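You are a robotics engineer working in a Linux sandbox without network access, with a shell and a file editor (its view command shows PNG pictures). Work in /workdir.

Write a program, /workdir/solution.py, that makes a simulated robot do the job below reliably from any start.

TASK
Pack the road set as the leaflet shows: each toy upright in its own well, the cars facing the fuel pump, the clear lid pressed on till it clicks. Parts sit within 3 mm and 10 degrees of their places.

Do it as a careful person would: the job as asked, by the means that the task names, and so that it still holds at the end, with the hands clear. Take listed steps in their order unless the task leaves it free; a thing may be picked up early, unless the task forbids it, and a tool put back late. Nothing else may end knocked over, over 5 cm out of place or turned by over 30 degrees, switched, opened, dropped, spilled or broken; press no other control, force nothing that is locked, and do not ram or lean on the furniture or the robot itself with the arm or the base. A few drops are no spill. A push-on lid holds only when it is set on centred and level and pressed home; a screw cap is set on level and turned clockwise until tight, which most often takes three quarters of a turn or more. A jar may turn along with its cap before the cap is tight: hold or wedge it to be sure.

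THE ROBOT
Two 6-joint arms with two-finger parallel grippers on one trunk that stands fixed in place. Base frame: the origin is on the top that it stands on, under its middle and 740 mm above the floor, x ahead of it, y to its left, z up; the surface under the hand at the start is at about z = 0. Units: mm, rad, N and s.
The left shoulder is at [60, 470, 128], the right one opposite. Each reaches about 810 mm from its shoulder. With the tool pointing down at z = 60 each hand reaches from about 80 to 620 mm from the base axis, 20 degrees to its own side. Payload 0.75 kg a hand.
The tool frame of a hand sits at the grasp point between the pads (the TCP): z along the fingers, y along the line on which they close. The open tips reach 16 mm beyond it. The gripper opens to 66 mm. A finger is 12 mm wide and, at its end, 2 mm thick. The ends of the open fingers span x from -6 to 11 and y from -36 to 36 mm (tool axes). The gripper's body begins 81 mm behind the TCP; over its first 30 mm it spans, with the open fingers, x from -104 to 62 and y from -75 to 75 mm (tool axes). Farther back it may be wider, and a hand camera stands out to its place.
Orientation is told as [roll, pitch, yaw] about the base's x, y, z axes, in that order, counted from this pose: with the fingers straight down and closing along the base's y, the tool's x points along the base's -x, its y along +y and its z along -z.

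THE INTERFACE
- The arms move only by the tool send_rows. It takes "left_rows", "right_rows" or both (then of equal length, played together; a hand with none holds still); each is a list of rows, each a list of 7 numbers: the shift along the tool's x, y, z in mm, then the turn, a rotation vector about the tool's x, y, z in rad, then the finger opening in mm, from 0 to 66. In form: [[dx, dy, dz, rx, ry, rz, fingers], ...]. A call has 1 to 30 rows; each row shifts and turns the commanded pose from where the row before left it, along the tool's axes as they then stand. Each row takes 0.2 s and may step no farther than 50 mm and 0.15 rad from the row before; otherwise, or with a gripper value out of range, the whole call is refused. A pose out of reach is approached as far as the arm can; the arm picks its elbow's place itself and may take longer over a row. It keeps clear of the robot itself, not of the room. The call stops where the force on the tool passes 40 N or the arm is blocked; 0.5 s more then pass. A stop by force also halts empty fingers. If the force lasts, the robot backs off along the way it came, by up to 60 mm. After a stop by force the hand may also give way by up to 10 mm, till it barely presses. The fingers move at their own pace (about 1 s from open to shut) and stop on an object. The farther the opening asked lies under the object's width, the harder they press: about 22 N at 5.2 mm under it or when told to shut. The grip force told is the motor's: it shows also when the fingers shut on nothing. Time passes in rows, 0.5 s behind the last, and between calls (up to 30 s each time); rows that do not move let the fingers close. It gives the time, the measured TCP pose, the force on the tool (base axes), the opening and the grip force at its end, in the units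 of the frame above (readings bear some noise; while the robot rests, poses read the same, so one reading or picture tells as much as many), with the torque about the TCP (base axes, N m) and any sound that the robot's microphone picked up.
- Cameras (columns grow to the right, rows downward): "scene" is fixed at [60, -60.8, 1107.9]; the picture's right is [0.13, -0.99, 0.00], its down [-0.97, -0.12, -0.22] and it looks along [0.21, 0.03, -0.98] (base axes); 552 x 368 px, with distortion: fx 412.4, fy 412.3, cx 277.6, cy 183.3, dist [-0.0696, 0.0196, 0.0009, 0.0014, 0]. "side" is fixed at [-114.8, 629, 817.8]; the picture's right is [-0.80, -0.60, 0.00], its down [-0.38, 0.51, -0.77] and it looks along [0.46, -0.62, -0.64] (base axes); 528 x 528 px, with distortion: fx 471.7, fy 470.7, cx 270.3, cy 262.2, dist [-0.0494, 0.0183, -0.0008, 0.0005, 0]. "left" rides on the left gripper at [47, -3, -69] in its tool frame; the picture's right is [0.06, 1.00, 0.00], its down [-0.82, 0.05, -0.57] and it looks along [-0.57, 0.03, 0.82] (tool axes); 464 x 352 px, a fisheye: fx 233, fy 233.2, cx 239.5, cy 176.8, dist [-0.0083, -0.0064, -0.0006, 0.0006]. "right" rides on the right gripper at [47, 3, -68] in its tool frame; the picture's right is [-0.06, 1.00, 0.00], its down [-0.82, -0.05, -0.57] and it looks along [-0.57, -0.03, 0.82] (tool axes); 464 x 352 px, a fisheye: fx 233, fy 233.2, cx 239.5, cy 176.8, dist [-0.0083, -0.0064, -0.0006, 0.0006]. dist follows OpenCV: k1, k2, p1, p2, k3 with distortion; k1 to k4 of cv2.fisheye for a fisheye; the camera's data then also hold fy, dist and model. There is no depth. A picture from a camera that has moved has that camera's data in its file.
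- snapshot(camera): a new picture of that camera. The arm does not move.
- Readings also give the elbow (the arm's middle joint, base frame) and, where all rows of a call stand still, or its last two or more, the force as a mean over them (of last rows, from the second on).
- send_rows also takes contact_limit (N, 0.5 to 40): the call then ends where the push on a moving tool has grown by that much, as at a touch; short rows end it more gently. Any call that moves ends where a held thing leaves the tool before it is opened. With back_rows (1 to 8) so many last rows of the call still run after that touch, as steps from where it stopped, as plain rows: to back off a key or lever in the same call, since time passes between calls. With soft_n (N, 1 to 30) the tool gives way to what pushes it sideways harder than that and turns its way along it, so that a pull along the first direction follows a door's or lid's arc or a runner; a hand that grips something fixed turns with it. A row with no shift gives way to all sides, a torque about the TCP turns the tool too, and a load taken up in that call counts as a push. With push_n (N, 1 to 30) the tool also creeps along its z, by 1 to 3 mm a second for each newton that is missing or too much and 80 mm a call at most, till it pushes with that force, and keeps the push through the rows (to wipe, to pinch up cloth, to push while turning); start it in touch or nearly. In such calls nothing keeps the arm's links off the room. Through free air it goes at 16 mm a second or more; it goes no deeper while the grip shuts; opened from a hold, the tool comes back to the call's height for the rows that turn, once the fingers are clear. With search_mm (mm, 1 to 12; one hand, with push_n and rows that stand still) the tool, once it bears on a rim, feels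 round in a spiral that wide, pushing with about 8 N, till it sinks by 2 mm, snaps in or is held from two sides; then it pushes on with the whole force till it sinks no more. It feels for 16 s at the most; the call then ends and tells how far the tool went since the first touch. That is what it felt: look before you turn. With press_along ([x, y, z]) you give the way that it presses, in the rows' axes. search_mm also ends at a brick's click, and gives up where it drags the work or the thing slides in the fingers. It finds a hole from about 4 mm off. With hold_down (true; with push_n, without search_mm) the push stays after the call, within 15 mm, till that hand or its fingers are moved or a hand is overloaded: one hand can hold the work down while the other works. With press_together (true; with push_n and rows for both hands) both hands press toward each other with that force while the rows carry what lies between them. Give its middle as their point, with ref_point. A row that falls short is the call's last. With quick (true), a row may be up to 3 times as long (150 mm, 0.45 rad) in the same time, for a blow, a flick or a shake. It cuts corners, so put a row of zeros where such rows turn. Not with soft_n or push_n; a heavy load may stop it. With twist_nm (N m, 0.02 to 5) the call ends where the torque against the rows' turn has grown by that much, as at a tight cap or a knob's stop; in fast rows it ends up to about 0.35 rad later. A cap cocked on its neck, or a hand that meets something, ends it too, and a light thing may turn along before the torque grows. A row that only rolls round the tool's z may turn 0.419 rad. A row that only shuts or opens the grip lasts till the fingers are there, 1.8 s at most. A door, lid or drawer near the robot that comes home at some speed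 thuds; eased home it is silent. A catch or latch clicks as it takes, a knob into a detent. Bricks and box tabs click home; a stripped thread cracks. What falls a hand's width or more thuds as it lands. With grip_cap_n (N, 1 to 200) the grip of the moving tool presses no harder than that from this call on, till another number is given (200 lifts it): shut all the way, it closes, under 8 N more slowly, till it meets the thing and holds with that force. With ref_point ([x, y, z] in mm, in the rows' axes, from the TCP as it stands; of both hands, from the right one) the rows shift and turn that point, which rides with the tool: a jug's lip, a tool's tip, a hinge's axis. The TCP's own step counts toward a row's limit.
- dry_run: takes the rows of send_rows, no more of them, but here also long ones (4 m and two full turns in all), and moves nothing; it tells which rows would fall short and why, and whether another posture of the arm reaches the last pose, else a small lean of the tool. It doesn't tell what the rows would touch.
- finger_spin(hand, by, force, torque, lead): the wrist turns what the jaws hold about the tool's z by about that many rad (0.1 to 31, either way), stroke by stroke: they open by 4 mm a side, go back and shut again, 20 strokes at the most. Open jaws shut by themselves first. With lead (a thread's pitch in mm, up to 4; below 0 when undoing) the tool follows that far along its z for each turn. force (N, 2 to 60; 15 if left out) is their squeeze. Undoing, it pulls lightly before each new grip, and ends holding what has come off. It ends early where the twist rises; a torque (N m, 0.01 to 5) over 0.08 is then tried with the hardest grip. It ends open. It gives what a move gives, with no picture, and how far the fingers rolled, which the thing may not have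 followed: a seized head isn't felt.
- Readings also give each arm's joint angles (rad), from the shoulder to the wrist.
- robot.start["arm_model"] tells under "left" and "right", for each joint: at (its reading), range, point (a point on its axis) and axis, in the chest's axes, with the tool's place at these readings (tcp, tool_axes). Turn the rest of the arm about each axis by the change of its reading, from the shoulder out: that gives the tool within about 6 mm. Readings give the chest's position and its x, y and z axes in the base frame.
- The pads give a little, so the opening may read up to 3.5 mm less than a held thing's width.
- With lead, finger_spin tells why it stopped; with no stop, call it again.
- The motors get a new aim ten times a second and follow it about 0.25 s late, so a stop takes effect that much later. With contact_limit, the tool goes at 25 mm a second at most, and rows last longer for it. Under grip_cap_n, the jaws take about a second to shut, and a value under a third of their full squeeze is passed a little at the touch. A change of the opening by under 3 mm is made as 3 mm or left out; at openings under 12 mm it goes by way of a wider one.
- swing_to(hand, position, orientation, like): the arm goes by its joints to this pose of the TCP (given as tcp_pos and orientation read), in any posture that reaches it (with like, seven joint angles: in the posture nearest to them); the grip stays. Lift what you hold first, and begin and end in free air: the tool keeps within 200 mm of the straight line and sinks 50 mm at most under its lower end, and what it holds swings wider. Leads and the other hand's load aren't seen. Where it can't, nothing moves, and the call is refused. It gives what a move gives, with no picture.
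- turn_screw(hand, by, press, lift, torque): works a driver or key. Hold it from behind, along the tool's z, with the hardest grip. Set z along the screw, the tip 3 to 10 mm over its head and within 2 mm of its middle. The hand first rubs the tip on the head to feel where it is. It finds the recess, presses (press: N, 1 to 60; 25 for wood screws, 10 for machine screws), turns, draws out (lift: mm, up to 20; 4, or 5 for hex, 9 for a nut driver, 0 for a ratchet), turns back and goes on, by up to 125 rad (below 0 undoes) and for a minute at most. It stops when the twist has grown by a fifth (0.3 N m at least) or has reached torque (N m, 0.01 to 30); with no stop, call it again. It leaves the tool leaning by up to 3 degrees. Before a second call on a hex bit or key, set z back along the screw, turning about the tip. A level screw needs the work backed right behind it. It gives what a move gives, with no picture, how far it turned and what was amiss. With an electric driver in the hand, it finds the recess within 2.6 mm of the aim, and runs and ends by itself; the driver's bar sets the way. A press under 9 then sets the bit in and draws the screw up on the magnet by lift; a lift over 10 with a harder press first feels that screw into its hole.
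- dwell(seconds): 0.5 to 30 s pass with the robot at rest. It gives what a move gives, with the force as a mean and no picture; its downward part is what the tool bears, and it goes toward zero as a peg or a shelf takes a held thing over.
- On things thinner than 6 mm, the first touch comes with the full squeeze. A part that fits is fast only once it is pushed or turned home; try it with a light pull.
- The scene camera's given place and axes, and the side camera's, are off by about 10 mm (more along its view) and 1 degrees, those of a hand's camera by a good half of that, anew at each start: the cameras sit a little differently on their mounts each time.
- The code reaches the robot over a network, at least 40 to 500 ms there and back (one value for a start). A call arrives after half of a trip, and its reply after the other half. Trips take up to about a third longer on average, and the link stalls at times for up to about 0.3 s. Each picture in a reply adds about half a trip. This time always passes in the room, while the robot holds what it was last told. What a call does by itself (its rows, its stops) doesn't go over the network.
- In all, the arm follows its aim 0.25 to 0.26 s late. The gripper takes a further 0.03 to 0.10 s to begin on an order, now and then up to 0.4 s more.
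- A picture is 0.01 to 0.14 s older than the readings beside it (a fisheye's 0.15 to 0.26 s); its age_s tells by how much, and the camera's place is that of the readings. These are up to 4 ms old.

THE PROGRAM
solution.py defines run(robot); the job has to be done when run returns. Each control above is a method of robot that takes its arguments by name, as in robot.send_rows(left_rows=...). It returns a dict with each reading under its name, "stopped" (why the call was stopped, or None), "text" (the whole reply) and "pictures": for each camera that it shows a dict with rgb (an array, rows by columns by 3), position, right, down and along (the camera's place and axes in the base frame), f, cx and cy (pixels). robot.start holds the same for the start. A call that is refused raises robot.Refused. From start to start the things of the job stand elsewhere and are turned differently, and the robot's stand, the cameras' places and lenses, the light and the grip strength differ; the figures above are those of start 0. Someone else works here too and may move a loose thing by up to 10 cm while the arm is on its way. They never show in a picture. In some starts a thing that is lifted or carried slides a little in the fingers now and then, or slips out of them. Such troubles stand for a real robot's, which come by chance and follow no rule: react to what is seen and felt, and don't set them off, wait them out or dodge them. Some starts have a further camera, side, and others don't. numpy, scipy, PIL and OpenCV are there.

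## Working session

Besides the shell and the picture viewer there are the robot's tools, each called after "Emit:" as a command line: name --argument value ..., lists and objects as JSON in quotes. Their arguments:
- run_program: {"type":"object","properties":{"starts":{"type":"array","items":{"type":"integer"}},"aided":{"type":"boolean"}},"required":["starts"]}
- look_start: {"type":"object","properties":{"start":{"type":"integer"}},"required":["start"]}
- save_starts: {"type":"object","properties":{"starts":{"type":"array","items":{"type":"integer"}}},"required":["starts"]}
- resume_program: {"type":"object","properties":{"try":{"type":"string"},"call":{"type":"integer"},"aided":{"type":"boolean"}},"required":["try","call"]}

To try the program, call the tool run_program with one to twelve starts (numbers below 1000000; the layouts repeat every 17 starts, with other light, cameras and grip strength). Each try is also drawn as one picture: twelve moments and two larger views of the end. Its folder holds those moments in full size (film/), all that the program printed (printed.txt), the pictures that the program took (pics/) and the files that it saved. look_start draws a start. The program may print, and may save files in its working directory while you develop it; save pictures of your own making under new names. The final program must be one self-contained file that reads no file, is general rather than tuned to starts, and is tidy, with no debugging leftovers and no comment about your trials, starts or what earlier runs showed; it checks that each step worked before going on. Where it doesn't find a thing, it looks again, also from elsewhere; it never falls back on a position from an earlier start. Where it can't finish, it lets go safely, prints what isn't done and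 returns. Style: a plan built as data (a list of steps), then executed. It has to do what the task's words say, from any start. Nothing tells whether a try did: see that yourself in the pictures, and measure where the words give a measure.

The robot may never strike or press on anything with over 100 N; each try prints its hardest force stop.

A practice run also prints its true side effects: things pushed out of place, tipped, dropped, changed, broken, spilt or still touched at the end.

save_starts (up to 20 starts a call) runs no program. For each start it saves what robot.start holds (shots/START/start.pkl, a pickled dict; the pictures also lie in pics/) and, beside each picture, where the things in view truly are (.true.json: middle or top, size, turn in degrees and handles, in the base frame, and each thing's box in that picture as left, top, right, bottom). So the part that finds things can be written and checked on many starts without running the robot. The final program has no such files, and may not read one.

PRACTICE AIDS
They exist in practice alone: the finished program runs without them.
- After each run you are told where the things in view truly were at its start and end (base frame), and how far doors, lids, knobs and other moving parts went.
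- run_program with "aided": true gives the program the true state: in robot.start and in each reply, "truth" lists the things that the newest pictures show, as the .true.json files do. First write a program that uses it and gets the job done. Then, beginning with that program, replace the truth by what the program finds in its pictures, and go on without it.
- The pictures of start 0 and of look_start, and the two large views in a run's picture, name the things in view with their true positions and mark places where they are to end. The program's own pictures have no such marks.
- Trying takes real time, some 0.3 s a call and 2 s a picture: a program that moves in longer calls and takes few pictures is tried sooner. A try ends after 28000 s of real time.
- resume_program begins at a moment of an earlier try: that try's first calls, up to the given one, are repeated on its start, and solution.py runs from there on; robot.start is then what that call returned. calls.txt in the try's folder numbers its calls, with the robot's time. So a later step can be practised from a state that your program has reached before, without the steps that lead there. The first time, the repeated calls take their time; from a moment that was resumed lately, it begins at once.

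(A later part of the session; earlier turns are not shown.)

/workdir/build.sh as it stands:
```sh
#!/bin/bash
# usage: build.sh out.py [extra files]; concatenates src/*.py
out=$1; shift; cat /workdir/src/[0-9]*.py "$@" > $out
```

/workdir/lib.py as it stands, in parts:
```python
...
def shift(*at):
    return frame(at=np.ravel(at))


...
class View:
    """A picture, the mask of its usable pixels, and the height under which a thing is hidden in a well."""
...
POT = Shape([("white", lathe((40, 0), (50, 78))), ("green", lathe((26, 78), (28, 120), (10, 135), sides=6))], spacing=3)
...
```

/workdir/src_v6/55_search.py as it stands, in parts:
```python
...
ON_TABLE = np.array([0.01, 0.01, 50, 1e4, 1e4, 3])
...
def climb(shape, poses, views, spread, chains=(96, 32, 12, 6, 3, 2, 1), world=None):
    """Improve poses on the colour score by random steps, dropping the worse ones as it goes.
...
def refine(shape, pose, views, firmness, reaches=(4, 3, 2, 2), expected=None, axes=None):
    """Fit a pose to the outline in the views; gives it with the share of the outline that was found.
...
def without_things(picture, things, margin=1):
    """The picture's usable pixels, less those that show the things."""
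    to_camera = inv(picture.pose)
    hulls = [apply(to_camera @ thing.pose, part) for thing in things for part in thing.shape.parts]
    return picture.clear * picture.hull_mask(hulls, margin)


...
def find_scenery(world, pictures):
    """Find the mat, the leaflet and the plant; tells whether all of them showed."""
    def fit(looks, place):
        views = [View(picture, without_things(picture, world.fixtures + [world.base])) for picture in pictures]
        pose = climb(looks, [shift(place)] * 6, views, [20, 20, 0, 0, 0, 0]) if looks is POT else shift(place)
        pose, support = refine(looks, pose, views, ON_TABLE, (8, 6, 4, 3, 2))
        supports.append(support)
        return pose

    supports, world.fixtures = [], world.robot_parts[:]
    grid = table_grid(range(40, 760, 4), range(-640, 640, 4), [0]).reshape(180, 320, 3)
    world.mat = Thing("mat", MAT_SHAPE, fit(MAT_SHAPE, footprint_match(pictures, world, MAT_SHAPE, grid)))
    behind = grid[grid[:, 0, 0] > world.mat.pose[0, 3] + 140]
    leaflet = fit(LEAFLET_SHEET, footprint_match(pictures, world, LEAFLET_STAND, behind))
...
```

```bash
cd /workdir && cat src/70_packer.py
```

```text
# ---------------------------------------------------------------- the robot at work

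# Where each hand looks over the table from: tool place, yaw and reach-out (degrees).
SURVEY_VIEWS = {
    "right": [((120, -170, 200), 0, -10), ((370, -60, 180), 0, 15), ((370, -300, 180), 0, 15),
              ((220, -300, 190), 60, -10), ((330, -460, 150), 75, 20), ((380, -440, 170), 105, 0),
              ((380, -220, 190), 165, -10), ((180, -230, 190), -150, 20), ((430, -340, 160), 180, -10)],
    "left": [((370, 280, 200), -135, 0), ((130, 180, 160), -90, 20), ((160, -10, 200), 15, -10),
             ((370, 150, 190), 0, 10), ((280, 300, 190), 0, 0)],
}
KNOWN = np.array([0.15, 0.15, 3, 120, 120, 5])
GRIPPED = np.array([2, 4, 1.6, 90, 45, 90])
BASE_SURE = 0.46
SAFE_HEIGHT = 78.0


class Packer:
    """Does the steps of the job. Each step checks its outcome and raises Trouble if it fails."""

    def __init__(self, robot):
        self.robot = robot
        self.arms = [Arm(robot, "right"), Arm(robot, "left")]
        self.world = World(self.arms)
        self.work_place = np.array([300.0, 0, 0])
        self.random = np.random.default_rng(0)
        self.troubled = self.inspected = False

    # Moving and looking.

    def travel(self, arm, pose):
        """Take an arm and its load to a tool pose over the toys' heads, with the other arm out of the way."""
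        for other in self.arms:
            if other is not arm:
                self.park(other)
        self.fly(arm, pose)

    def fly(self, arm, pose):
        points = hand_points(arm.width if arm.held else arm.opening)
        if arm.held:
            points = np.vstack([points, apply(arm.grip, arm.held.shape.cover)])
        up, down = (SAFE_HEIGHT - apply(end, points)[:, 2].min() for end in (arm.forward(arm.goal), pose))
        if up > 4:
            arm.rise(up)
        above = arm.within_reach(shift(Z * down) @ pose, 0) if down > 4 else pose
        path = route(arm, arm.inverse(above), points, self.world.floors + self.world.obstacles(arm.held))
        arm.run(path, rest=1)
        if arm.room(arm.goal) > 0.02:
            with suppress(self.robot.Refused):
                arm.restate_aim()
        if down > 4:
            arm.move(shift(Z * down / 2) @ pose, pose, speed=12, rest=1)

    def park(self, arm):
        if abs(arm.goal - arm.inverse(parked(arm))).max() > 0.1:
            self.fly(arm, parked(arm))

    def look(self, arm):
        picture = arm.look()
        picture.hide_fingers(inv(arm.mount))
        return picture

    def look_from(self, arm, pose):
        if arm.pose[2, 3] < SAFE_HEIGHT:
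            arm.rise(SAFE_HEIGHT + 16 - arm.pose[2, 3])
        arm.opening = OPEN
        self.travel(arm, arm.within_reach(pose))
        return self.look(arm)

    def look_at(self, point):
        """Pictures of a place from three sides, each time other ones, with whichever hand gets there best."""
        pictures = []
        for yaw in (self.random.uniform(0, 120) + np.array([0, 120, 240])) * DEG:
            choices = []
            for arm, reach_out, back, height in itertools.product(self.arms, (-20, 0, 20), (50, 90), (135, 180, 225)):
                pose = tool_pose(point * [1, 1, 0] + frame(Z * yaw)[:3, 0] * -back + Z * height, yaw, reach_out * DEG)
                q = arm.inverse(pose)
                if arm.room(q) > 0.05 and clearance(arm, q[None], hand_points(OPEN), self.world.obstacles())[0] > 15:
                    way = np.linalg.norm(arm.pose[:3, 3] - point)
                    choices.append((abs(reach_out) / 20 + back / 40 + height / 10 + way / 150, arm, pose))
            if choices:
                pictures.append(self.look_from(*min(choices, key=lambda choice: choice[0])[1:]))
        return pictures

    def overview(self):
        return Picture(self.robot.snapshot(camera="scene")["pictures"]["scene"])

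    # Getting ready.

    def clear_the_view(self):
        for arm in self.arms:
            arm.anchor()
            arm.rise(max(240 - arm.pose[2, 3], 0), speed=30)
        for arm in self.arms:
            self.park(arm)

    def locate_base(self):
        """The base's rough pose: from the scene camera, or else from the hands' cameras."""
        for arm in [None] + self.arms:
            picture = self.look_from(arm, tool_pose([300, arm.side * 90, 230], 0)) if arm else self.overview()
            middle = inv(picture.pose) @ shift(340, 0, BASE_TOP)
            seen, count, in_view = search_base(picture, middle, 170, np.arange(0, 360, 5) * DEG)
            note("locate", count=count, share=count / (in_view + 1))  #DEV
            if count > max(200, in_view / 2):
                return level_base(picture.pose @ seen)
        raise Trouble("the base is nowhere to be seen")

    def sight_for_calibration(self, arm, base):
        """Pictures of the base from several sides with its pose in each, and the tool's pose in the camera's frame."""
        pictures = []
        for view in CALIBRATION_VIEWS:
            self.travel(arm, calibration_pose(arm, base, view))
            pictures.append(arm.look())
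        self.park(arm)
        fingers, _ = find_fingers(pictures, inv(arm.read_mount))
        sightings = []
        for picture in pictures:
            picture.hide_fingers(fingers)
            guess = inv(picture.pose) @ base
            seen, count, in_view = search_base(picture, guess, 100, np.arange(-16, 17, 4) * DEG, (-15, 15))
            if count > 0.6 * in_view:
                sightings.append((picture, seen))
        return sightings, fingers

    def calibrate(self):
        """Learn where the hands and their cameras truly are, by looking at the base."""
        before = self.locate_base()
        sightings, fingers = zip(*(self.sight_for_calibration(arm, before) for arm in self.arms))
        if np.linalg.norm(difference(before, self.locate_base()) * [1, 1, 0, 0, 0, 150]) > 4:
            raise Trouble("the base has been moved")
        if min(map(len, sightings)) < 4:
            raise Trouble("the base shows too seldom in the hands' cameras")
        fits, pose, misfits = solve_calibration(sum(sightings, []), dict(zip(self.arms, fingers)))
        note("cal", fits={a.name: (f[0], f[1], a.read_mount) for a, f in fits.items()}, base=pose, misfit=misfits.max(), white=[base_white(s) for s in sightings])  #DEV
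        if np.median(misfits) > 1.5:
            raise Trouble("the sightings of the base do not agree")
        for arm, seen in zip(self.arms, sightings):
            arm.goal = arm.goal + fits[arm][0] - arm.offsets
            (arm.offsets, arm.mount), arm.white = fits[arm], base_white(seen)
        self.world.base = Thing("base", BASE_BLOCK, pose)

    def survey_pictures(self, turn=0.0):
        """Pictures of the whole table; each view is turned where the arm allows it."""
        pictures = []
        for arm in self.arms:
            for at, yaw, reach_out in SURVEY_VIEWS[arm.name]:
                usual, varied = (tool_pose(at, (yaw + by) * DEG, reach_out * DEG) for by in (0, turn))
                pictures.append(self.look_from(arm, varied if arm.room(arm.inverse(varied)) > 0.05 else usual))
        return pictures

    def survey(self):
        """Find the toys, the lid and what stands around them."""
        world, pictures = self.world, self.survey_pictures(self.random.uniform(-25, 25) if self.world.mat else 0)
        if not find_scenery(world, pictures):
            raise Trouble("the mat, the leaflet or the plant does not show")
        hints = self.take_stock(pictures)
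        if not world.lid:
            raise Trouble("the lid is nowhere to be seen")
        world.unexplored, world.lid_place = None, frame(Z * heading(world.lid.pose), [*world.lid.pose[:2, 3], MAT_TOP])
        self.seek_missing(hints)
        note("survey", world=dump(world), missing=world.missing(), merit=min(t.merit for t in world.toys))  #DEV

    # Keeping track.

    def measure_base(self, picture):
        """The base's pose in a picture, near its known place, and the share that fits (None if it hardly shows)."""
        world = self.world
        held = [Thing("load", arm.held.shape, arm.pose @ arm.grip) for arm in self.arms if arm.held]
        seen, share = follow_rims(picture, world.base.pose, [toy for toy in world.toys if toy.well] + held)
        note("base", pose=picture.pose @ seen, was=world.base.pose, share=share)  #DEV
        return picture.pose @ seen, share

    def sight_base(self, picture):
        """Bring the base's place up to date from a close picture; gives its pose as that arm sees it."""
        pose, share = self.measure_base(picture)
        if share is not None and share < BASE_SURE:
            raise Trouble("the base is not where it was")
        self.world.move_base(pose)
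        return pose

    def follow_base(self, pictures):
        """Look for the base in case it has been moved, and set the pictures that show it well right by it."""
        world = self.world
        rims = apply(world.base.pose, RIM_POINTS)
        shares = {picture: sample(picture.clear, picture.pixels(rims)).mean() for picture in pictures}
        showing = [picture for picture in pictures if shares[picture] > 0.3]
        showing.sort(key=lambda picture: -shares[picture] / np.linalg.norm(picture.pose[:3, 3] - rims.mean(0)))
        for search in (False, True):
            for picture in showing[:3]:
                if search:
                    guess = inv(picture.pose) @ world.base.pose
                    seen, count, _ = search_base(picture, guess, 140, np.arange(-48, 49, 4) * DEG)
                    note("search base", count=count, pose=difference(world.base.pose, picture.pose @ seen))  #DEV
                    if count > 100:
                        world.move_base(picture.pose @ seen)
                pose, share = self.measure_base(picture)
                if (share or 0) > BASE_SURE + 0.1:
                    world.move_base(pose)
                    for other in showing:
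                        pose, share = self.measure_base(other)
                        if (share or 0) > BASE_SURE:
                            other.pose = world.base.pose @ inv(pose) @ other.pose
                    return

    def track(self, toy, pictures):
        """Check a resting toy against pictures and refine its pose; None if too little of it shows."""
        kind, views = toy.shape, views_of(self.world, toy.shape, toy.centre, pictures, toy, 3)
        if max((shown(toy, view) for view in views), default=0) < 0.5:
            return None
        fits = [judge(kind, toy.pose, views, SEATED if toy.well else KNOWN, reaches=(6, 4, 3, 2, 2))]
        if fits[0][1] < SURE + 0.16 and not toy.well:
            nearby = climb(kind, [toy.pose] * 6, views, [5, 5, 0, 0, 0, 0.15], (6, 3, 1, 1))
            fits.append(judge(kind, nearby, views, KNOWN))
        pose, merit = max(fits, key=lambda fit: fit[1])
        note("track", name=toy.name, pose=pose, was=toy.pose, merit=merit, packed=bool(toy.well), views=len(views))  #DEV
        if toy.well:
            return bool(merit > SURE - 0.06 and np.linalg.norm(apply(pose, kind.centre) - toy.centre) < 4)
        if merit > SURE - 0.06:
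            toy.pose = pose
        return bool(merit > SURE - 0.06)

    def take_stock(self, pictures):
        """Bring the world up to date with new pictures: forget the toys that are gone, and find the missing.

        Gives the names and places of those that may have shown, the likeliest first."""
        world = self.world
        self.follow_base(pictures)
        if world.lid and self.track(world.lid, pictures) is False:
            world.lid = find_lid(world, pictures) or world.lid
        if world.lid_covers_base():
            self.inspected = False
            return []
        for toy in [toy for toy in world.toys if self.track(toy, pictures) is False]:
            world.forget(toy)
        hints = find_toys(world, pictures)
        for toy in world.toys:
            toy.well = toy.well or world.well_under(toy)
        world.move_base(world.base.pose)
        world.lid = world.lid or find_lid(world, pictures)
        note("stock", world=dump(world), missing=world.missing(), hints=hints)  #DEV
        return [(name, place) for _, name, place in sorted(hints, key=lambda hint: -hint[0]) if name in world.missing()]

    def seek_missing(self, hints):
        """Look for the missing toys: from close by where pictures have hinted at them, and all over the table."""
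        world = self.world
        for turn in (0, 25, -25):
            if turn and world.missing() and not world.lid_covers_base():
                hints = self.take_stock(self.survey_pictures(turn))
            looks_left = 3
            for name, place in hints:
                if looks_left and name in world.missing() and distances(place[None], world.toys, 9)[0] > 8:
                    looks_left -= 1
                    self.take_stock(self.look_at(place))

    def look_over(self, places):
        """Take stock at some places, and then look for whatever is missing."""
        self.seek_missing(self.take_stock([picture for place in places for picture in self.look_at(place)]))

    def sight_held(self, picture, lowest=-np.inf):
        """Measure how the held thing sits in the fingers; gives its pose."""
        arm = picture.arm
        toy, kind, pose, pinch = arm.held, arm.held.shape, arm.pose @ arm.grip, arm.pose @ shift(CONTACT)
        alike = [other for other in self.world.toys if other.shape.colour == kind.colour and other is not toy]
        views = [View(picture, without_things(picture, alike), lowest)]
        found, merit = judge(kind, pose, views, GRIPPED, reaches=(5, 4, 3, 2, 2), axes=pinch)
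        found = found if merit > FAINT else pose
        note("held", name=toy.name, pose=found, was=pose, merit=merit, merits=[merit], tool=arm.pose, lowest=lowest)  #DEV
        toy.pose, arm.grip = found, inv(arm.pose) @ found
        return found

    # Picking and placing.

    def pick(self, transfer):
        """Look at the toy from above, pinch it and lift it."""
        arm, toy = transfer.arm, transfer.toy
        self.work_place = toy.centre
        in_toy = inv(toy.pose) @ transfer.source @ transfer.grasp
        tool = toy.pose @ in_toy
        rise = max(SAFE_HEIGHT + 4 - apply(tool, CONTACT)[2], 45)
        if self.track(toy, [self.look_from(arm, shift(Z * rise) @ tool)]) is False:
            raise Trouble(f"the {toy.name} is not where it was")
        tool = toy.pose @ in_toy
        arm.opening = min(transfer.width + transfer.gap, OPEN)
        arm.move(shift(Z * (rise - 8)) @ tool, speed=8, rest=2)
        arm.move(shift(Z * 28) @ tool, shift(Z * 14) @ tool, tool, speed=12, rest=1)
        note("at", want=tool, got=arm.pose, miss=difference(tool, arm.pose))  #DEV
        arm.set_fingers(0)
        note("grip", width=arm.width, want=transfer.width)  #DEV
        if not -4.5 < arm.width - transfer.width < 4:
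            self.world.snags.append(tool)
            self.world.forget(toy)
            raise Trouble(f"the fingers missed the {toy.name}")
        grip = inv(arm.pose) @ toy.pose @ in_toy @ inv(transfer.grasp)
        arm.held, arm.grip = toy, shift(-Y * apply(grip @ transfer.grasp, CONTACT)[1]) @ grip
        arm.taken_from, toy.well = arm.pose @ arm.grip, None
        arm.rise(rise, speed=16)

    def release(self, arm, gap):
        arm.held = None
        arm.set_fingers(arm.width + gap)
        arm.rise(50, speed=14, rest=1)

    def set_down(self, arm, target):
        """Stand or lay the held toy on the table or the mat."""
        toy = arm.held
        self.travel(arm, shift(Z * 20) @ target @ inv(arm.grip))
        self.work_place = target[:3, 3]
        self.sight_held(self.look(arm))
        tool = target @ inv(arm.grip)
        arm.move(shift(Z * 8) @ tool, tool, speed=6, rest=1)
        toy.pose = target
        self.release(arm, PICK_GAP + 2)

    def check_hold(self, arm, lowest=-np.inf):
        """From one picture: the base's pose, and the held thing's pose in the base's frame."""
        picture = self.look(arm)
        base = self.sight_base(picture)
        return base, inv(base) @ self.sight_held(picture, lowest)

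    def push_home(self, arm, well, turn):
        """Lower the held toy the rest of the way into its well; tells whether it is in."""
        for _ in range(2):
            miss = difference(well.seat, self.check_hold(arm, BASE_TOP + 0.5)[1] @ inv(turn))
            note("seat", off=miss)  #DEV
            if miss[2] > WELL_DEPTH - 3 or np.hypot(*miss[:2]) > 6 or np.hypot(*miss[3:5]) > 12 * DEG:
                break
            arm.rise(min(1 - miss[2], -0.5), speed=3, rest=1)
            if miss[2] < WELL_DEPTH - 5 - 0.6 * well.overhang:
                return True
        arm.grip = inv(arm.pose) @ shift(-Z * max(miss[2] - WELL_DEPTH, 0)) @ arm.pose @ arm.grip
        return False

    def leave_in_well(self, arm, well):
        toy, world = arm.held, self.world
        toy.well, toy.pose = well, world.base.pose @ well.seat
        self.release(arm, RELEASE_GAP + 2)
        note("released", name=toy.name)  #DEV
        picture = self.look(arm)
        in_base = inv(self.sight_base(picture)) @ picture.pose
        picture.pose = world.base.pose @ in_base
        if self.track(toy, [picture]) is False:
            raise Trouble(f"the {toy.name} does not sit in its well")

    def insert(self, arm, well, target):
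        """Tip the held toy into its well, steering by the hand's camera."""
        world = self.world
        turn = inv(world.base.pose @ well.seat) @ target
        for attempt in range(3):
            entries = best_entries(world, arm, well, turn)
            if not entries:
                break
            entry = entries[attempt % len(entries)]
            self.travel(arm, shift(Z * 4) @ world.base.pose @ entry[0] @ inv(arm.grip))
            self.work_place = apply(world.base.pose, well.seat[:3, 3])
            base, _ = self.check_hold(arm)
            note("hover", off=difference(entry[0], _), tilt=rotvec(entry[0] @ inv(turn)), lag=difference(arm.forward(arm.goal), arm.pose), entry=entry, base=base)  #DEV
            tools = base @ entry @ inv(arm.grip)
            arm.run(arm.line(tools[:2], 5) + arm.line(tools[1:], 2.5, tools[1]), rest=1)
            note("down", force=arm.reply[f"{arm.name}_contact_force"], lag=arm.pose[:3, 3] - arm.forward(arm.goal)[:3, 3])  #DEV
            if self.push_home(arm, well, turn):
                self.leave_in_well(arm, well)
                return
            arm.rise(25, speed=6)
        world.snags.append(target @ inv(arm.grip))
        raise Trouble(f"the {arm.held.name} would not go into its well")

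    def leave_aside(self, arm):
        """Set the held toy down in the open; as it may topple there, it has to be found anew."""
        toy = arm.held
        self.set_down(arm, best_set_down(self.world, arm))
        self.world.forget(toy)

    def clear_away(self, toy):
        """Move an awkwardly placed toy into the open, or else the nearest of its neighbours that can be taken."""
        world, self.work_place = self.world, toy.centre
        for other in sorted(world.toys, key=lambda other: np.linalg.norm(other.centre - toy.centre)):
            transfer = np.linalg.norm(other.centre - toy.centre) < 65 and best_rescue(world, self.arms, other)
            if transfer:
                note("plan", name=other.name, arm=transfer.arm.name, cost=transfer.cost, well=False, width=transfer.width, tool=transfer.source @ transfer.grasp, source=transfer.source, rescue=transfer.gap)  #DEV
                self.pick(transfer)
                self.leave_aside(transfer.arm)
                self.look_over([self.work_place])
                return
        world.forget(toy)
        raise Trouble(f"there is no way to take the {toy.name}")

    def pack(self, well):
        """Bring a toy into the well, setting it down on the way where it needs another grip or the other arm.

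        What lies loose on the base comes first."""
        world = self.world
        for _ in range(8):
            if well not in world.empty_wells():
                return
            toys = world.strays()[:1] or [toy for toy in world.toys if toy.name == well.toy and not toy.well]
            if not toys:
                raise Trouble(f"the {well.toy} is nowhere to be seen")
            transfer = best_transfer(world, self.arms, toys, well) if toys[0].name == well.toy else None
            if transfer is None:
                self.clear_away(toys[0])
                continue
            note("plan", name=well.toy, arm=transfer.arm.name, cost=transfer.cost, well=bool(transfer.well), width=transfer.width, tool=transfer.target @ transfer.grasp, source=transfer.source)  #DEV
            self.pick(transfer)
            if transfer.well:
                self.insert(transfer.arm, well, transfer.target)
            else:
                self.set_down(transfer.arm, transfer.target)
        raise Trouble(f"the {well.toy} did not get to its well")

    def pack_next(self, wells, number):
        """Fill the far wells of a leaflet's step first, so that the near toys are not in the way."""
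        eye = apply(inv(self.world.base.pose), self.arms[0].shoulder)
        self.pack(sorted(wells, key=lambda well: -np.linalg.norm(well.seat[:3, 3] - eye))[number])

    def inspect(self):
        """Look the packed base over from all sides, and pack again whatever does not sit in its well."""
        world = self.world
        for _ in range(3):
            self.work_place = world.base.pose[:3, 3]
            self.look_over(apply(world.base.pose, np.array([-65 * X, 65 * X])))
            self.inspected = not world.empty_wells()
            if self.inspected:
                return
            for well in world.empty_wells():
                self.pack(well)
        raise Trouble("not all toys sit in their wells")

    # The lid.

    def take_lid(self, target):
        """Lift the lid by its handle, in a grip with which it can be brought to a pose."""
        transfer = best_lid_transfer(self.world, self.arms, target)
        note("plan", name="lid", arm=transfer.arm.name, cost=transfer.cost, well=True, width=transfer.width, tool=transfer.target @ transfer.grasp, source=transfer.source)  #DEV
        self.pick(transfer)
        return transfer.arm, transfer.target

    def carry_lid(self, arm, target):
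        """Bring the held lid to a pose on a level path over the toys' heads."""
        arm.move(*lid_path(arm.forward(arm.goal) @ arm.grip, target)[1:] @ inv(arm.grip), speed=14, rest=2)

    def put_lid_back(self, arm):
        def room(place):
            return arm.room(arm.inverse(lid_path(arm.pose @ arm.grip, place) @ inv(arm.grip))).min()

        place = max((self.world.lid_place @ frame(Z * turn) for turn in (0, np.pi)), key=room)
        self.carry_lid(arm, place)
        self.world.lid.pose = place
        self.release(arm, PICK_GAP)

    def seat_lid(self, arm, rest):
        """Lower the held lid over the base's wall, steering by the hand's camera; rest is in the base's frame."""
        hover = shift(Z * 17) @ rest
        self.carry_lid(arm, self.world.base.pose @ shift(Z * (LID_CARRY - BASE_TOP - LID_REST)) @ rest)
        self.work_place = self.world.base.pose[:3, 3]
        for width in (1, 1.5, 1, 2):
            for _ in range(3):
                base, pose = self.check_hold(arm)
                miss = difference(hover, pose)
                note("lid hover", off=miss)  #DEV
                if (abs(miss) < [2.5, 2.5, 7, 1.2 * DEG, DEG, 0.6 * DEG]).all():
                    break
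                steps = [base @ shift(Z * height) @ hover for height in (max(miss[2], 3), 0)]
                arm.move(*(step @ inv(arm.grip) for step in steps), speed=6, rest=2)
            steps = [base @ shift(offset) @ rest for offset in LID_ENTRY * [width, width, 1]]
            arm.move(*(step @ inv(arm.grip) for step in steps), speed=2.5, rest=2)
            miss = difference(rest, self.check_hold(arm)[1])
            note("lid seat", off=miss, force=arm.reply[f"{arm.name}_contact_force"])  #DEV
            if miss[2] < 2.5 and np.hypot(*miss[:2]) < 2.5:
                return
            arm.rise(16, speed=4, rest=2)
        raise Trouble("the lid would not go over the base's wall")

    def press_lid(self, arm):
        """Press the lid down till it clicks, and ease off. The soft arm pushes outward, so it aims a little inward."""
        way = unit(0.15 * unit((arm.shoulder - arm.pose[:3, 3]) * [1, 1, 0]) - Z) @ arm.pose[:3, :3]
        still, deeper = [0.0] * 7, [*way, 0.0, 0.0, 0.0, 0.0]
        presses = [([still] * 12, dict(push_n=30, press_along=way.tolist())), ([deeper] * 6 + [still] * 3, {})]
        for rows, options in presses * 2:
            if not arm.clicked:
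                arm.send(rows, **options)
                note("press", text=arm.reply["text"], heard=arm.reply.get("heard"))  #DEV
        arm.send([still] * 10, push_n=1, press_along=way.tolist())
        arm.anchor()
        if not arm.clicked:
            raise Trouble("the lid did not click")

    def close_lid(self):
        """Set the lid on and press it home. If it has fallen onto the toys, take it off and look them over first."""
        world = self.world
        if any(arm.clicked for arm in self.arms):
            return
        if world.lid_covers_base():
            self.put_lid_back(self.take_lid(world.lid_place)[0])
        if not self.inspected or world.empty_wells():
            self.inspect()
        arm, target = self.take_lid(world.base.pose @ shift(Z * LID_REST))
        self.seat_lid(arm, inv(world.base.pose) @ target)
        self.press_lid(arm)
        self.release(arm, PICK_GAP)

    # After trouble, and at the end.

    def free_hands(self):
        """Bring the hands up and set down what they still hold; gives the places where things may have changed."""
        world, places = self.world, [self.work_place]
        for arm in self.arms:
            if not arm.anchored:
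                arm.send([[0.0] * 6 + [arm.opening]] * 3)
                places[0] = self.work_place = arm.pose[:3, 3]
            if arm.held and (arm.width < 2.5 or arm.clicked):
                world.forget(arm.held)
                arm.held.pose, arm.held = arm.pose @ arm.grip, None
            if not arm.held and arm.opening == 0:
                arm.set_fingers(max(arm.width, 20) + RELEASE_GAP)
            if not arm.anchored:
                arm.rise(45, speed=10, rest=1)
                arm.anchor()
            if arm.held and arm.held is world.lid:
                self.put_lid_back(arm)
            elif arm.held:
                self.leave_aside(arm)
                places.append(self.work_place)
        return places

    def recover(self):
        """Empty the hands and look at what has happened."""
        places = self.free_hands()
        if self.world.lid_place is not None and not any(arm.clicked for arm in self.arms):
            self.look_over(places)

    def withdraw(self):
        self.free_hands()
        for arm in self.arms:
            self.park(arm)
```

```bash
cd /workdir && cat src/90_main.py sc1.py mg.py gr.py
```

```text
# ---------------------------------------------------------------- the plan

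@dataclass
class Step:
    """A step of the plan: the Packer's method that does it, how often to try, and whether the rest depends on it."""
    title: str
    action: callable
    arguments: tuple = ()
    tries: int = 4
    essential: bool = True


def make_plan():
    plan = [Step("clear the view", Packer.clear_the_view),
            Step("calibrate on the base", Packer.calibrate),
            Step("survey the table", Packer.survey)]
    for picture, wells in enumerate(LEAFLET, 1):
        for number in range(len(wells)):
            plan.append(Step(f"pack toy {number + 1} of the leaflet's step {picture}", Packer.pack_next,
                             (wells, number), tries=6, essential=False))
    return plan + [Step("check that each toy sits in its well", Packer.inspect),
                   Step("press the lid on", Packer.close_lid, tries=8)]


def attempt(packer, step):
    """Do a step, recovering from trouble between tries; tells whether it worked."""
    for _ in range(step.tries):
        try:
            if packer.troubled:
                packer.recover()
            packer.troubled = False
            step.action(packer, *step.arguments)
            return True
        except Exception as trouble:
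            packer.troubled = True
            print(f"{step.title}: {trouble}")
            note("trouble", text=str(trouble), trace=None if isinstance(trouble, Trouble) else traceback.format_exc())  #DEV
    return False


def run(robot):
    packer = Packer(robot)
    plan = make_plan()
    for number, step in enumerate(plan):
        if not attempt(packer, step) and step.essential:
            print("Not done:", "; ".join(step.title for step in plan[number:]))
            print("Toys not packed:", ", ".join(well.toy for well in packer.world.empty_wells()) or "none")
            break
    else:
        print("The set is packed and the lid has clicked home.")
    attempt(packer, Step("take the hands away", Packer.withdraw))
from m1 import *
import lib
from multiprocessing import Pool
def surveys(run):
    st,log,notes=load(run);arms,base=arms_of(st,notes)
    a=[n[0] for n in notes if n[1]=='cal'][-1];b=[n[0] for n in notes if n[1]=='stock'][0]
    P=pics(log,notes,arms,a,b)
    for k in range(0,len(P)-13,14):
        w=World(list(arms.values()));w.base=Thing('base',BASE_BLOCK,base);yield w,P[k:k+14]
def one(run):
    out=[]
    for w,P in surveys(run):
        S=[];old=lib.refine
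        def spy(*a,**k):
            r=old(*a,**k);S.append(round(float(r[1]),2));return r
        lib.refine=spy;ok=find_scenery(w,P);lib.refine=old
        m=w.mat.pose[:2,3]
        out.append(f"{run} {ok} {S} mat {m.round()} "+' '.join(f"{t.name} {(t.pose[:2,3]-m).round()} {np.degrees(heading(t.pose)):.0f}" for t in w.fixtures[3:]))
    return '\n'.join(out)
if __name__=='__main__':
    with Pool(2) as pool:
        for s in pool.imap(one,[r[5:] for a in sys.argv[1:] for r in sorted(glob.glob('runs/'+a))]): print(s,flush=True)
from n1 import *
import glob,collections
D=collections.defaultdict(list);B=[];bad=[]
for run in sorted(sum([glob.glob('runs/'+a) for a in sys.argv[1:]],[])):
    st,log,notes=pickle.load(open(run+'/log.pkl','rb'))
    for i,t,d in notes:
        if t=='track' and d.get('packed'):
            c=apply(d['was'],KINDS[d['name']].centre)
            T=[x for j in range(max(i-8,0),min(i,len(log))) for x in log[j][2].get('truth',[]) if x['name']==TN.get(d['name'],d['name'])]
            if not T: continue
            x=min(T,key=lambda t:np.linalg.norm(np.array(t['centre'])-c))
            ok=np.linalg.norm((np.array(x['centre'])-c)[:2])<14 and abs(x['centre'][2]-c[2])<3.5 and x['tilt']%180<8
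            moved=np.linalg.norm(apply(d['pose'],KINDS[d['name']].centre)-c)
            D[d['name'],ok,d['views']>1].append(d['merit'])
            said=d['merit']>0.28 and moved<4
            if said!=ok: bad.append((run[5:],i,d['name'],ok,round(d['merit'],2),round(moved,1),d['views'],x['centre'],x['tilt'],c.round()))
        if t=='base' and d['share'] is not None: B.append(d['share'])
for k in sorted(D): print(k,len(D[k]),np.percentile(D[k],[0,2,10,50,100]))
for b in bad: print(b)
print(np.percentile(B,[0,1,2,5,10,50]))
from n1 import *
import glob,collections
G=collections.defaultdict(list);D=collections.defaultdict(list);low=[]
for run in sorted(sum([glob.glob('runs/'+a) for a in sys.argv[1:]],[])):
    st,log,notes=pickle.load(open(run+'/log.pkl','rb'))
    for i,t,d in notes:
        if t=='plan': name=d['name'];plan=d
        if t=='at': at=d
        if t=='grip' and 'rescue' not in plan:
            G[name.split()[-1],round(d['want'],1)].append(d['width']-d['want'])
            if abs(d['width']-d['want']+1)>2.3: low.append((run[5:],i,name,round(d['width'],1),d['want'],at['miss'][:3].round(1),plan['source'][2,2].round(2)))
        if t=='track' and not d.get('packed') and d['name']!='lid':
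            c=apply(d['pose'],KINDS[d['name']].centre)
            T=[x for j in range(max(i-8,0),min(i,len(log))) for x in log[j][2].get('truth',[]) if x['name']==TN.get(d['name'],d['name'])]
            if not T: continue
            x=min(T,key=lambda t:np.linalg.norm(np.array(t['centre'])-c));tilt=np.degrees(np.arccos(np.clip(d['pose'][2,2],-1,1)))
            ok=np.linalg.norm((np.array(x['centre'])-c))<11 and (abs(x['tilt']-tilt)<12 or d['name']=='drum')
            D[d['name'].split()[-1],bool(ok),d['views']>1].append(d['merit'])
for k in sorted(G): print(k,len(G[k]),np.percentile(G[k],[0,10,50,90,100]))
for l in low: print(*l)
for k in sorted(D): print(k,len(D[k]),np.sort(D[k])[:6] if k[1] else np.sort(D[k])[-6:],np.median(D[k]).round(2))
```

```bash
cd /workdir && export OMP_NUM_THREADS=1 && ./build.sh lib.py dev.py && grep -n "POT\|PLANT" src/*.py && time python sc1.py '020*' '018*' '015*'
```

```text
src/50_world.py:11:POT = Shape([("white", lathe((40, 0), (50, 78))), ("green", lathe((26, 78), (28, 120), (10, 135), sides=6))], spacing=3)
src/50_world.py:12:PLANT = solid(lathe((42, 0), (53, 78), (48, 150), sides=12), lathe((42, 150), (42, 240), sides=8))
src/55_search.py:201:        pose = climb(looks, [shift(place)] * 6, views, [20, 20, 0, 0, 0, 0]) if looks is POT else shift(place)
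src/55_search.py:213:        world.fixtures.append(Thing("plant", PLANT, fit(POT, leaves * [1, 1, 0])))
020_start1001 True [0.69, 0.61, 0.53] mat [340.  -5.] leaflet [195. -37.] 1 plant [ 236. -331.] 7
020_start1009 True [0.62, 0.6, 0.51] mat [342.  -9.] leaflet [192.  -3.] -0 plant [ 233. -333.] 4
020_start1017 True [0.54, 0.52, 0.45] mat [341. -10.] leaflet [191.  -4.] -0 plant [ 232. -333.] 6
020_start1025 True [0.63, 0.65, 0.57] mat [341. -13.] leaflet [192.  -3.] -1 plant [ 232. -334.] 4
020_start120 True [0.64, 0.6, 0.53] mat [335.  -9.] leaflet [193. -18.] 1 plant [ 238. -329.] 8
020_start174 True [0.63, 0.54, 0.46] mat [332.  -5.] leaflet [193.  14.] 1 plant [ 236. -331.] 6
020_start264 False [0.61, 0.55, 0.23] mat [338. -61.] leaflet [191.  -1.] -0 plant [ 261. -331.] 4
020_start264 False [0.61, 0.56, 0.23] mat [338. -61.] leaflet [192.  -1.] -0 plant [ 261. -331.] 4
020_start264 True [0.63, 0.56, 0.5] mat [338. -60.] leaflet [191.  -1.] -0 plant [ 234. -331.] -11
020_start318 True [0.69, 0.59, 0.58] mat [327. -14.] leaflet [200. -44.] -2 plant [ 247. -329.] 6
020_start336 True [0.49, 0.43, 0.44] mat [339.  44.] leaflet [196.  74.] -0 plant [ 237. -332.] -9
020_start354 True [0.63, 0.62, 0.57] mat [341. -10.] leaflet [192.  -2.] -1 plant [ 232. -333.] 5
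020_start372 True [0.66, 0.56, 0.27] mat [339.  -5.] leaflet [195. -37.] 1 plant [ 251. -328.] -13
020_start390 True [0.61, 0.51, 0.44] mat [338.  -3.] leaflet [194.  16.] 0 plant [ 238. -331.] 12
018_start1 True [0.62, 0.55, 0.56] mat [336.  -9.] leaflet [193. -19.] 1 plant [ 238. -329.] 8
018_start10 True [0.64, 0.63, 0.53] mat [340. -14.] leaflet [192.  -2.] -0 plant [ 232. -334.] 2
018_start12 True [0.67, 0.6, 0.52] mat [326. -13.] leaflet [200. -45.] -1 plant [ 247. -329.] 9
018_start13 True [0.46, 0.46, 0.38] mat [339.  53.] leaflet [196.  65.] -0 plant [ 238. -340.] -10
018_start14 True [0.62, 0.59, 0.52] mat [341. -10.] leaflet [191.  -3.] -0 plant [ 232. -333.] 8
018_start15 True [0.67, 0.52, 0.52] mat [340.  -6.] leaflet [193. -36.] 1 plant [ 236. -331.] -4
018_start3 True [0.59, 0.52, 0.53] mat [332. -10.] leaflet [192.   8.] -1 plant [ 234. -331.] 4
018_start5 True [0.65, 0.62, 0.54] mat [341. -13.] leaflet [192.  -3.] -1 plant [ 232. -334.] 4
018_start8 True [0.53, 0.55, 0.5] mat [334.  -5.] leaflet [195.  -6.] 1 plant [ 237. -330.] 8
018_start9 True [0.61, 0.54, 0.49] mat [338. -60.] leaflet [193.  -2.] 0 plant [ 236. -331.] -2
015_start10 True [0.57, 0.6, 0.47] mat [340. -14.] leaflet [192.  -3.] -0 plant [ 230. -334.] 2
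015_start11 True [0.65, 0.64, 0.55] mat [340.  -8.] leaflet [191. -26.] -0 plant [ 236. -331.] 5
015_start13 True [0.5, 0.5, 0.49] mat [339.  44.] leaflet [197.  74.] 0 plant [ 237. -332.] 2
015_start14 True [0.59, 0.54, 0.5] mat [342. -11.] leaflet [192.  -3.] 0 plant [ 232. -333.] 4
015_start15 True [0.66, 0.56, 0.5] mat [340.  -6.] leaflet [195. -37.] 1 plant [ 236. -331.] -3
015_start16 True [0.57, 0.5, 0.46] mat [340.  -4.] leaflet [193.  16.] 0 plant [ 238. -331.] -6
015_start4 True [0.63, 0.53, 0.56] mat [332.  -5.] leaflet [194.  14.] 1 plant [ 236. -330.] 6
015_start6 True [0.55, 0.58, 0.41] mat [342.  -9.] leaflet [191.  -4.] -1 plant [ 232. -335.] 20
015_start7 True [0.6, 0.55, 0.48] mat [338.  -9.] leaflet [184. -30.] 1 plant [ 234. -332.] 4
015_start9 True [0.6, 0.54, 0.49] mat [338. -61.] leaflet [191.  -0.] -0 plant [ 236. -330.] -1
real	0m35.588s
user	1m7.215s
sys	0m1.598s
```

```bash
cd /workdir && export OMP_NUM_THREADS=1 && cat ed.py && python - <<'EOF'
import re
p='src/55_search.py'
s=open(p).read()
old='''    def fit(looks, place):
        views = [View(picture, without_things(picture, world.fixtures + [world.base])) for picture in pictures]
        pose = climb(looks, [shift(place)] * 6, views, [20, 20, 0, 0, 0, 0]) if looks is POT else shift(place)
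        pose, support = refine(looks, pose, views, ON_TABLE, (8, 6, 4, 3, 2))
        supports.append(support)
        return pose
'''
new='''    def fit(looks, place):
        views = [View(picture, without_things(picture, world.fixtures + [world.base])) for picture in pictures]
        seeds = [shift(place)]
        if looks is POT:
            rough = climb(looks, seeds * 6, views, [20, 20, 0, 0, 0, 0])
            seeds = [shift(X * depth) @ rough for depth in (0, -14, -28, 14)]
        fits = [refine(looks, seed, views, ON_TABLE, (8, 6, 4, 3, 2)) for seed in seeds]
        pose, support = max(fits, key=lambda found: found[1])
        supports.append(support)
        return pose
'''
assert old in s
open(p,'w').write(s.replace(old,new))
EOF
./build.sh lib.py dev.py && time python sc1.py '020*' '018*' '015*'
```

```text
def sub(f,a,b):
    f='/workdir/'+f;s=open(f).read(); assert s.count(a)==1,(f,a,s.count(a)); open(f,'w').write(s.replace(a,b))
def cut(f,a,b,new=''):
    f='/workdir/'+f;s=open(f).read(); i=s.index(a); j=s.index(b,i) if b else len(s); open(f,'w').write(s[:i]+new+s[j:])
020_start1001 True [0.69, 0.61, 0.53, 0.53, 0.22, 0.34] mat [340.  -5.] leaflet [195. -37.] 1 plant [ 236. -331.] 7
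020_start1009 True [0.62, 0.6, 0.51, 0.52, 0.18, 0.52] mat [342.  -9.] leaflet [192.  -3.] -0 plant [ 233. -333.] 18
020_start1017 True [0.54, 0.52, 0.45, 0.45, 0.15, 0.45] mat [341. -10.] leaflet [191.  -4.] -0 plant [ 232. -333.] 6
020_start1025 True [0.63, 0.65, 0.57, 0.56, 0.19, 0.57] mat [341. -13.] leaflet [192.  -3.] -1 plant [ 232. -334.] 3
020_start120 True [0.64, 0.6, 0.53, 0.54, 0.2, 0.54] mat [335.  -9.] leaflet [193. -18.] 1 plant [ 238. -329.] 8
020_start174 True [0.63, 0.54, 0.46, 0.46, 0.18, 0.27] mat [332.  -5.] leaflet [193.  14.] 1 plant [ 236. -331.] 6
020_start264 True [0.61, 0.55, 0.23, 0.49, 0.48, 0.24] mat [338. -61.] leaflet [191.  -1.] -0 plant [ 235. -331.] -1
020_start264 True [0.61, 0.56, 0.23, 0.5, 0.51, 0.23] mat [338. -61.] leaflet [192.  -1.] -0 plant [ 235. -330.] -2
020_start264 True [0.63, 0.56, 0.5, 0.49, 0.46, 0.25] mat [338. -60.] leaflet [191.  -1.] -0 plant [ 234. -331.] -11
020_start318 True [0.69, 0.59, 0.58, 0.57, 0.25, 0.29] mat [327. -14.] leaflet [200. -44.] -2 plant [ 247. -329.] 6
020_start336 True [0.49, 0.43, 0.44, 0.46, 0.45, 0.22] mat [339.  44.] leaflet [196.  74.] -0 plant [ 237. -333.] -0
020_start354 True [0.63, 0.62, 0.57, 0.57, 0.21, 0.57] mat [341. -10.] leaflet [192.  -2.] -1 plant [ 232. -333.] 5
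020_start372 True [0.66, 0.56, 0.27, 0.51, 0.51, 0.23] mat [339.  -5.] leaflet [195. -37.] 1 plant [ 236. -331.] 8
020_start390 True [0.61, 0.51, 0.44, 0.45, 0.22, 0.44] mat [338.  -3.] leaflet [194.  16.] 0 plant [ 238. -331.] 12
018_start1 True [0.62, 0.55, 0.56, 0.56, 0.22, 0.56] mat [336.  -9.] leaflet [193. -19.] 1 plant [ 238. -329.] 19
018_start10 True [0.64, 0.63, 0.53, 0.53, 0.44, 0.33] mat [340. -14.] leaflet [192.  -2.] -0 plant [ 232. -334.] 2
018_start12 True [0.67, 0.6, 0.52, 0.53, 0.2, 0.53] mat [326. -13.] leaflet [200. -45.] -1 plant [ 247. -329.] 9
018_start13 True [0.46, 0.46, 0.38, 0.51, 0.51, 0.24] mat [339.  53.] leaflet [196.  65.] -0 plant [ 236. -341.] -11
018_start14 True [0.62, 0.59, 0.52, 0.52, 0.18, 0.52] mat [341. -10.] leaflet [191.  -3.] -0 plant [ 232. -333.] 19
018_start15 True [0.67, 0.52, 0.52, 0.52, 0.25, 0.49] mat [340.  -6.] leaflet [193. -36.] 1 plant [ 236. -331.] -7
018_start3 True [0.59, 0.52, 0.53, 0.53, 0.24, 0.53] mat [332. -10.] leaflet [192.   8.] -1 plant [ 234. -331.] 4
018_start5 True [0.65, 0.62, 0.54, 0.54, 0.21, 0.52] mat [341. -13.] leaflet [192.  -3.] -1 plant [ 232. -334.] 4
018_start8 True [0.53, 0.55, 0.5, 0.49, 0.22, 0.5] mat [334.  -5.] leaflet [195.  -6.] 1 plant [ 237. -330.] 8
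018_start9 True [0.61, 0.54, 0.49, 0.49, 0.22, 0.23] mat [338. -60.] leaflet [193.  -2.] 0 plant [ 236. -331.] -2
015_start10 True [0.57, 0.6, 0.47, 0.47, 0.37, 0.36] mat [340. -14.] leaflet [192.  -3.] -0 plant [ 230. -334.] 2
015_start11 True [0.65, 0.64, 0.55, 0.55, 0.29, 0.55] mat [340.  -8.] leaflet [191. -26.] -0 plant [ 236. -331.] 5
015_start13 True [0.5, 0.5, 0.49, 0.49, 0.29, 0.25] mat [339.  44.] leaflet [197.  74.] 0 plant [ 237. -332.] 2
015_start14 True [0.59, 0.54, 0.5, 0.5, 0.16, 0.5] mat [342. -11.] leaflet [192.  -3.] 0 plant [ 232. -333.] 19
015_start15 True [0.66, 0.56, 0.5, 0.51, 0.23, 0.49] mat [340.  -6.] leaflet [195. -37.] 1 plant [ 236. -331.] 12
015_start16 True [0.57, 0.5, 0.46, 0.46, 0.21, 0.3] mat [340.  -4.] leaflet [193.  16.] 0 plant [ 238. -331.] -6
015_start4 True [0.63, 0.53, 0.56, 0.55, 0.18, 0.54] mat [332.  -5.] leaflet [194.  14.] 1 plant [ 236. -330.] 6
015_start6 True [0.55, 0.58, 0.41, 0.41, 0.2, 0.42] mat [342.  -9.] leaflet [191.  -4.] -1 plant [ 232. -335.] 6
015_start7 True [0.6, 0.55, 0.48, 0.48, 0.19, 0.37] mat [338.  -9.] leaflet [184. -30.] 1 plant [ 234. -332.] 4
015_start9 True [0.6, 0.54, 0.49, 0.51, 0.2, 0.5] mat [338. -61.] leaflet [191.  -0.] -0 plant [ 236. -330.] 5
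real	0m42.578s
user	1m21.745s
sys	0m1.274s
```

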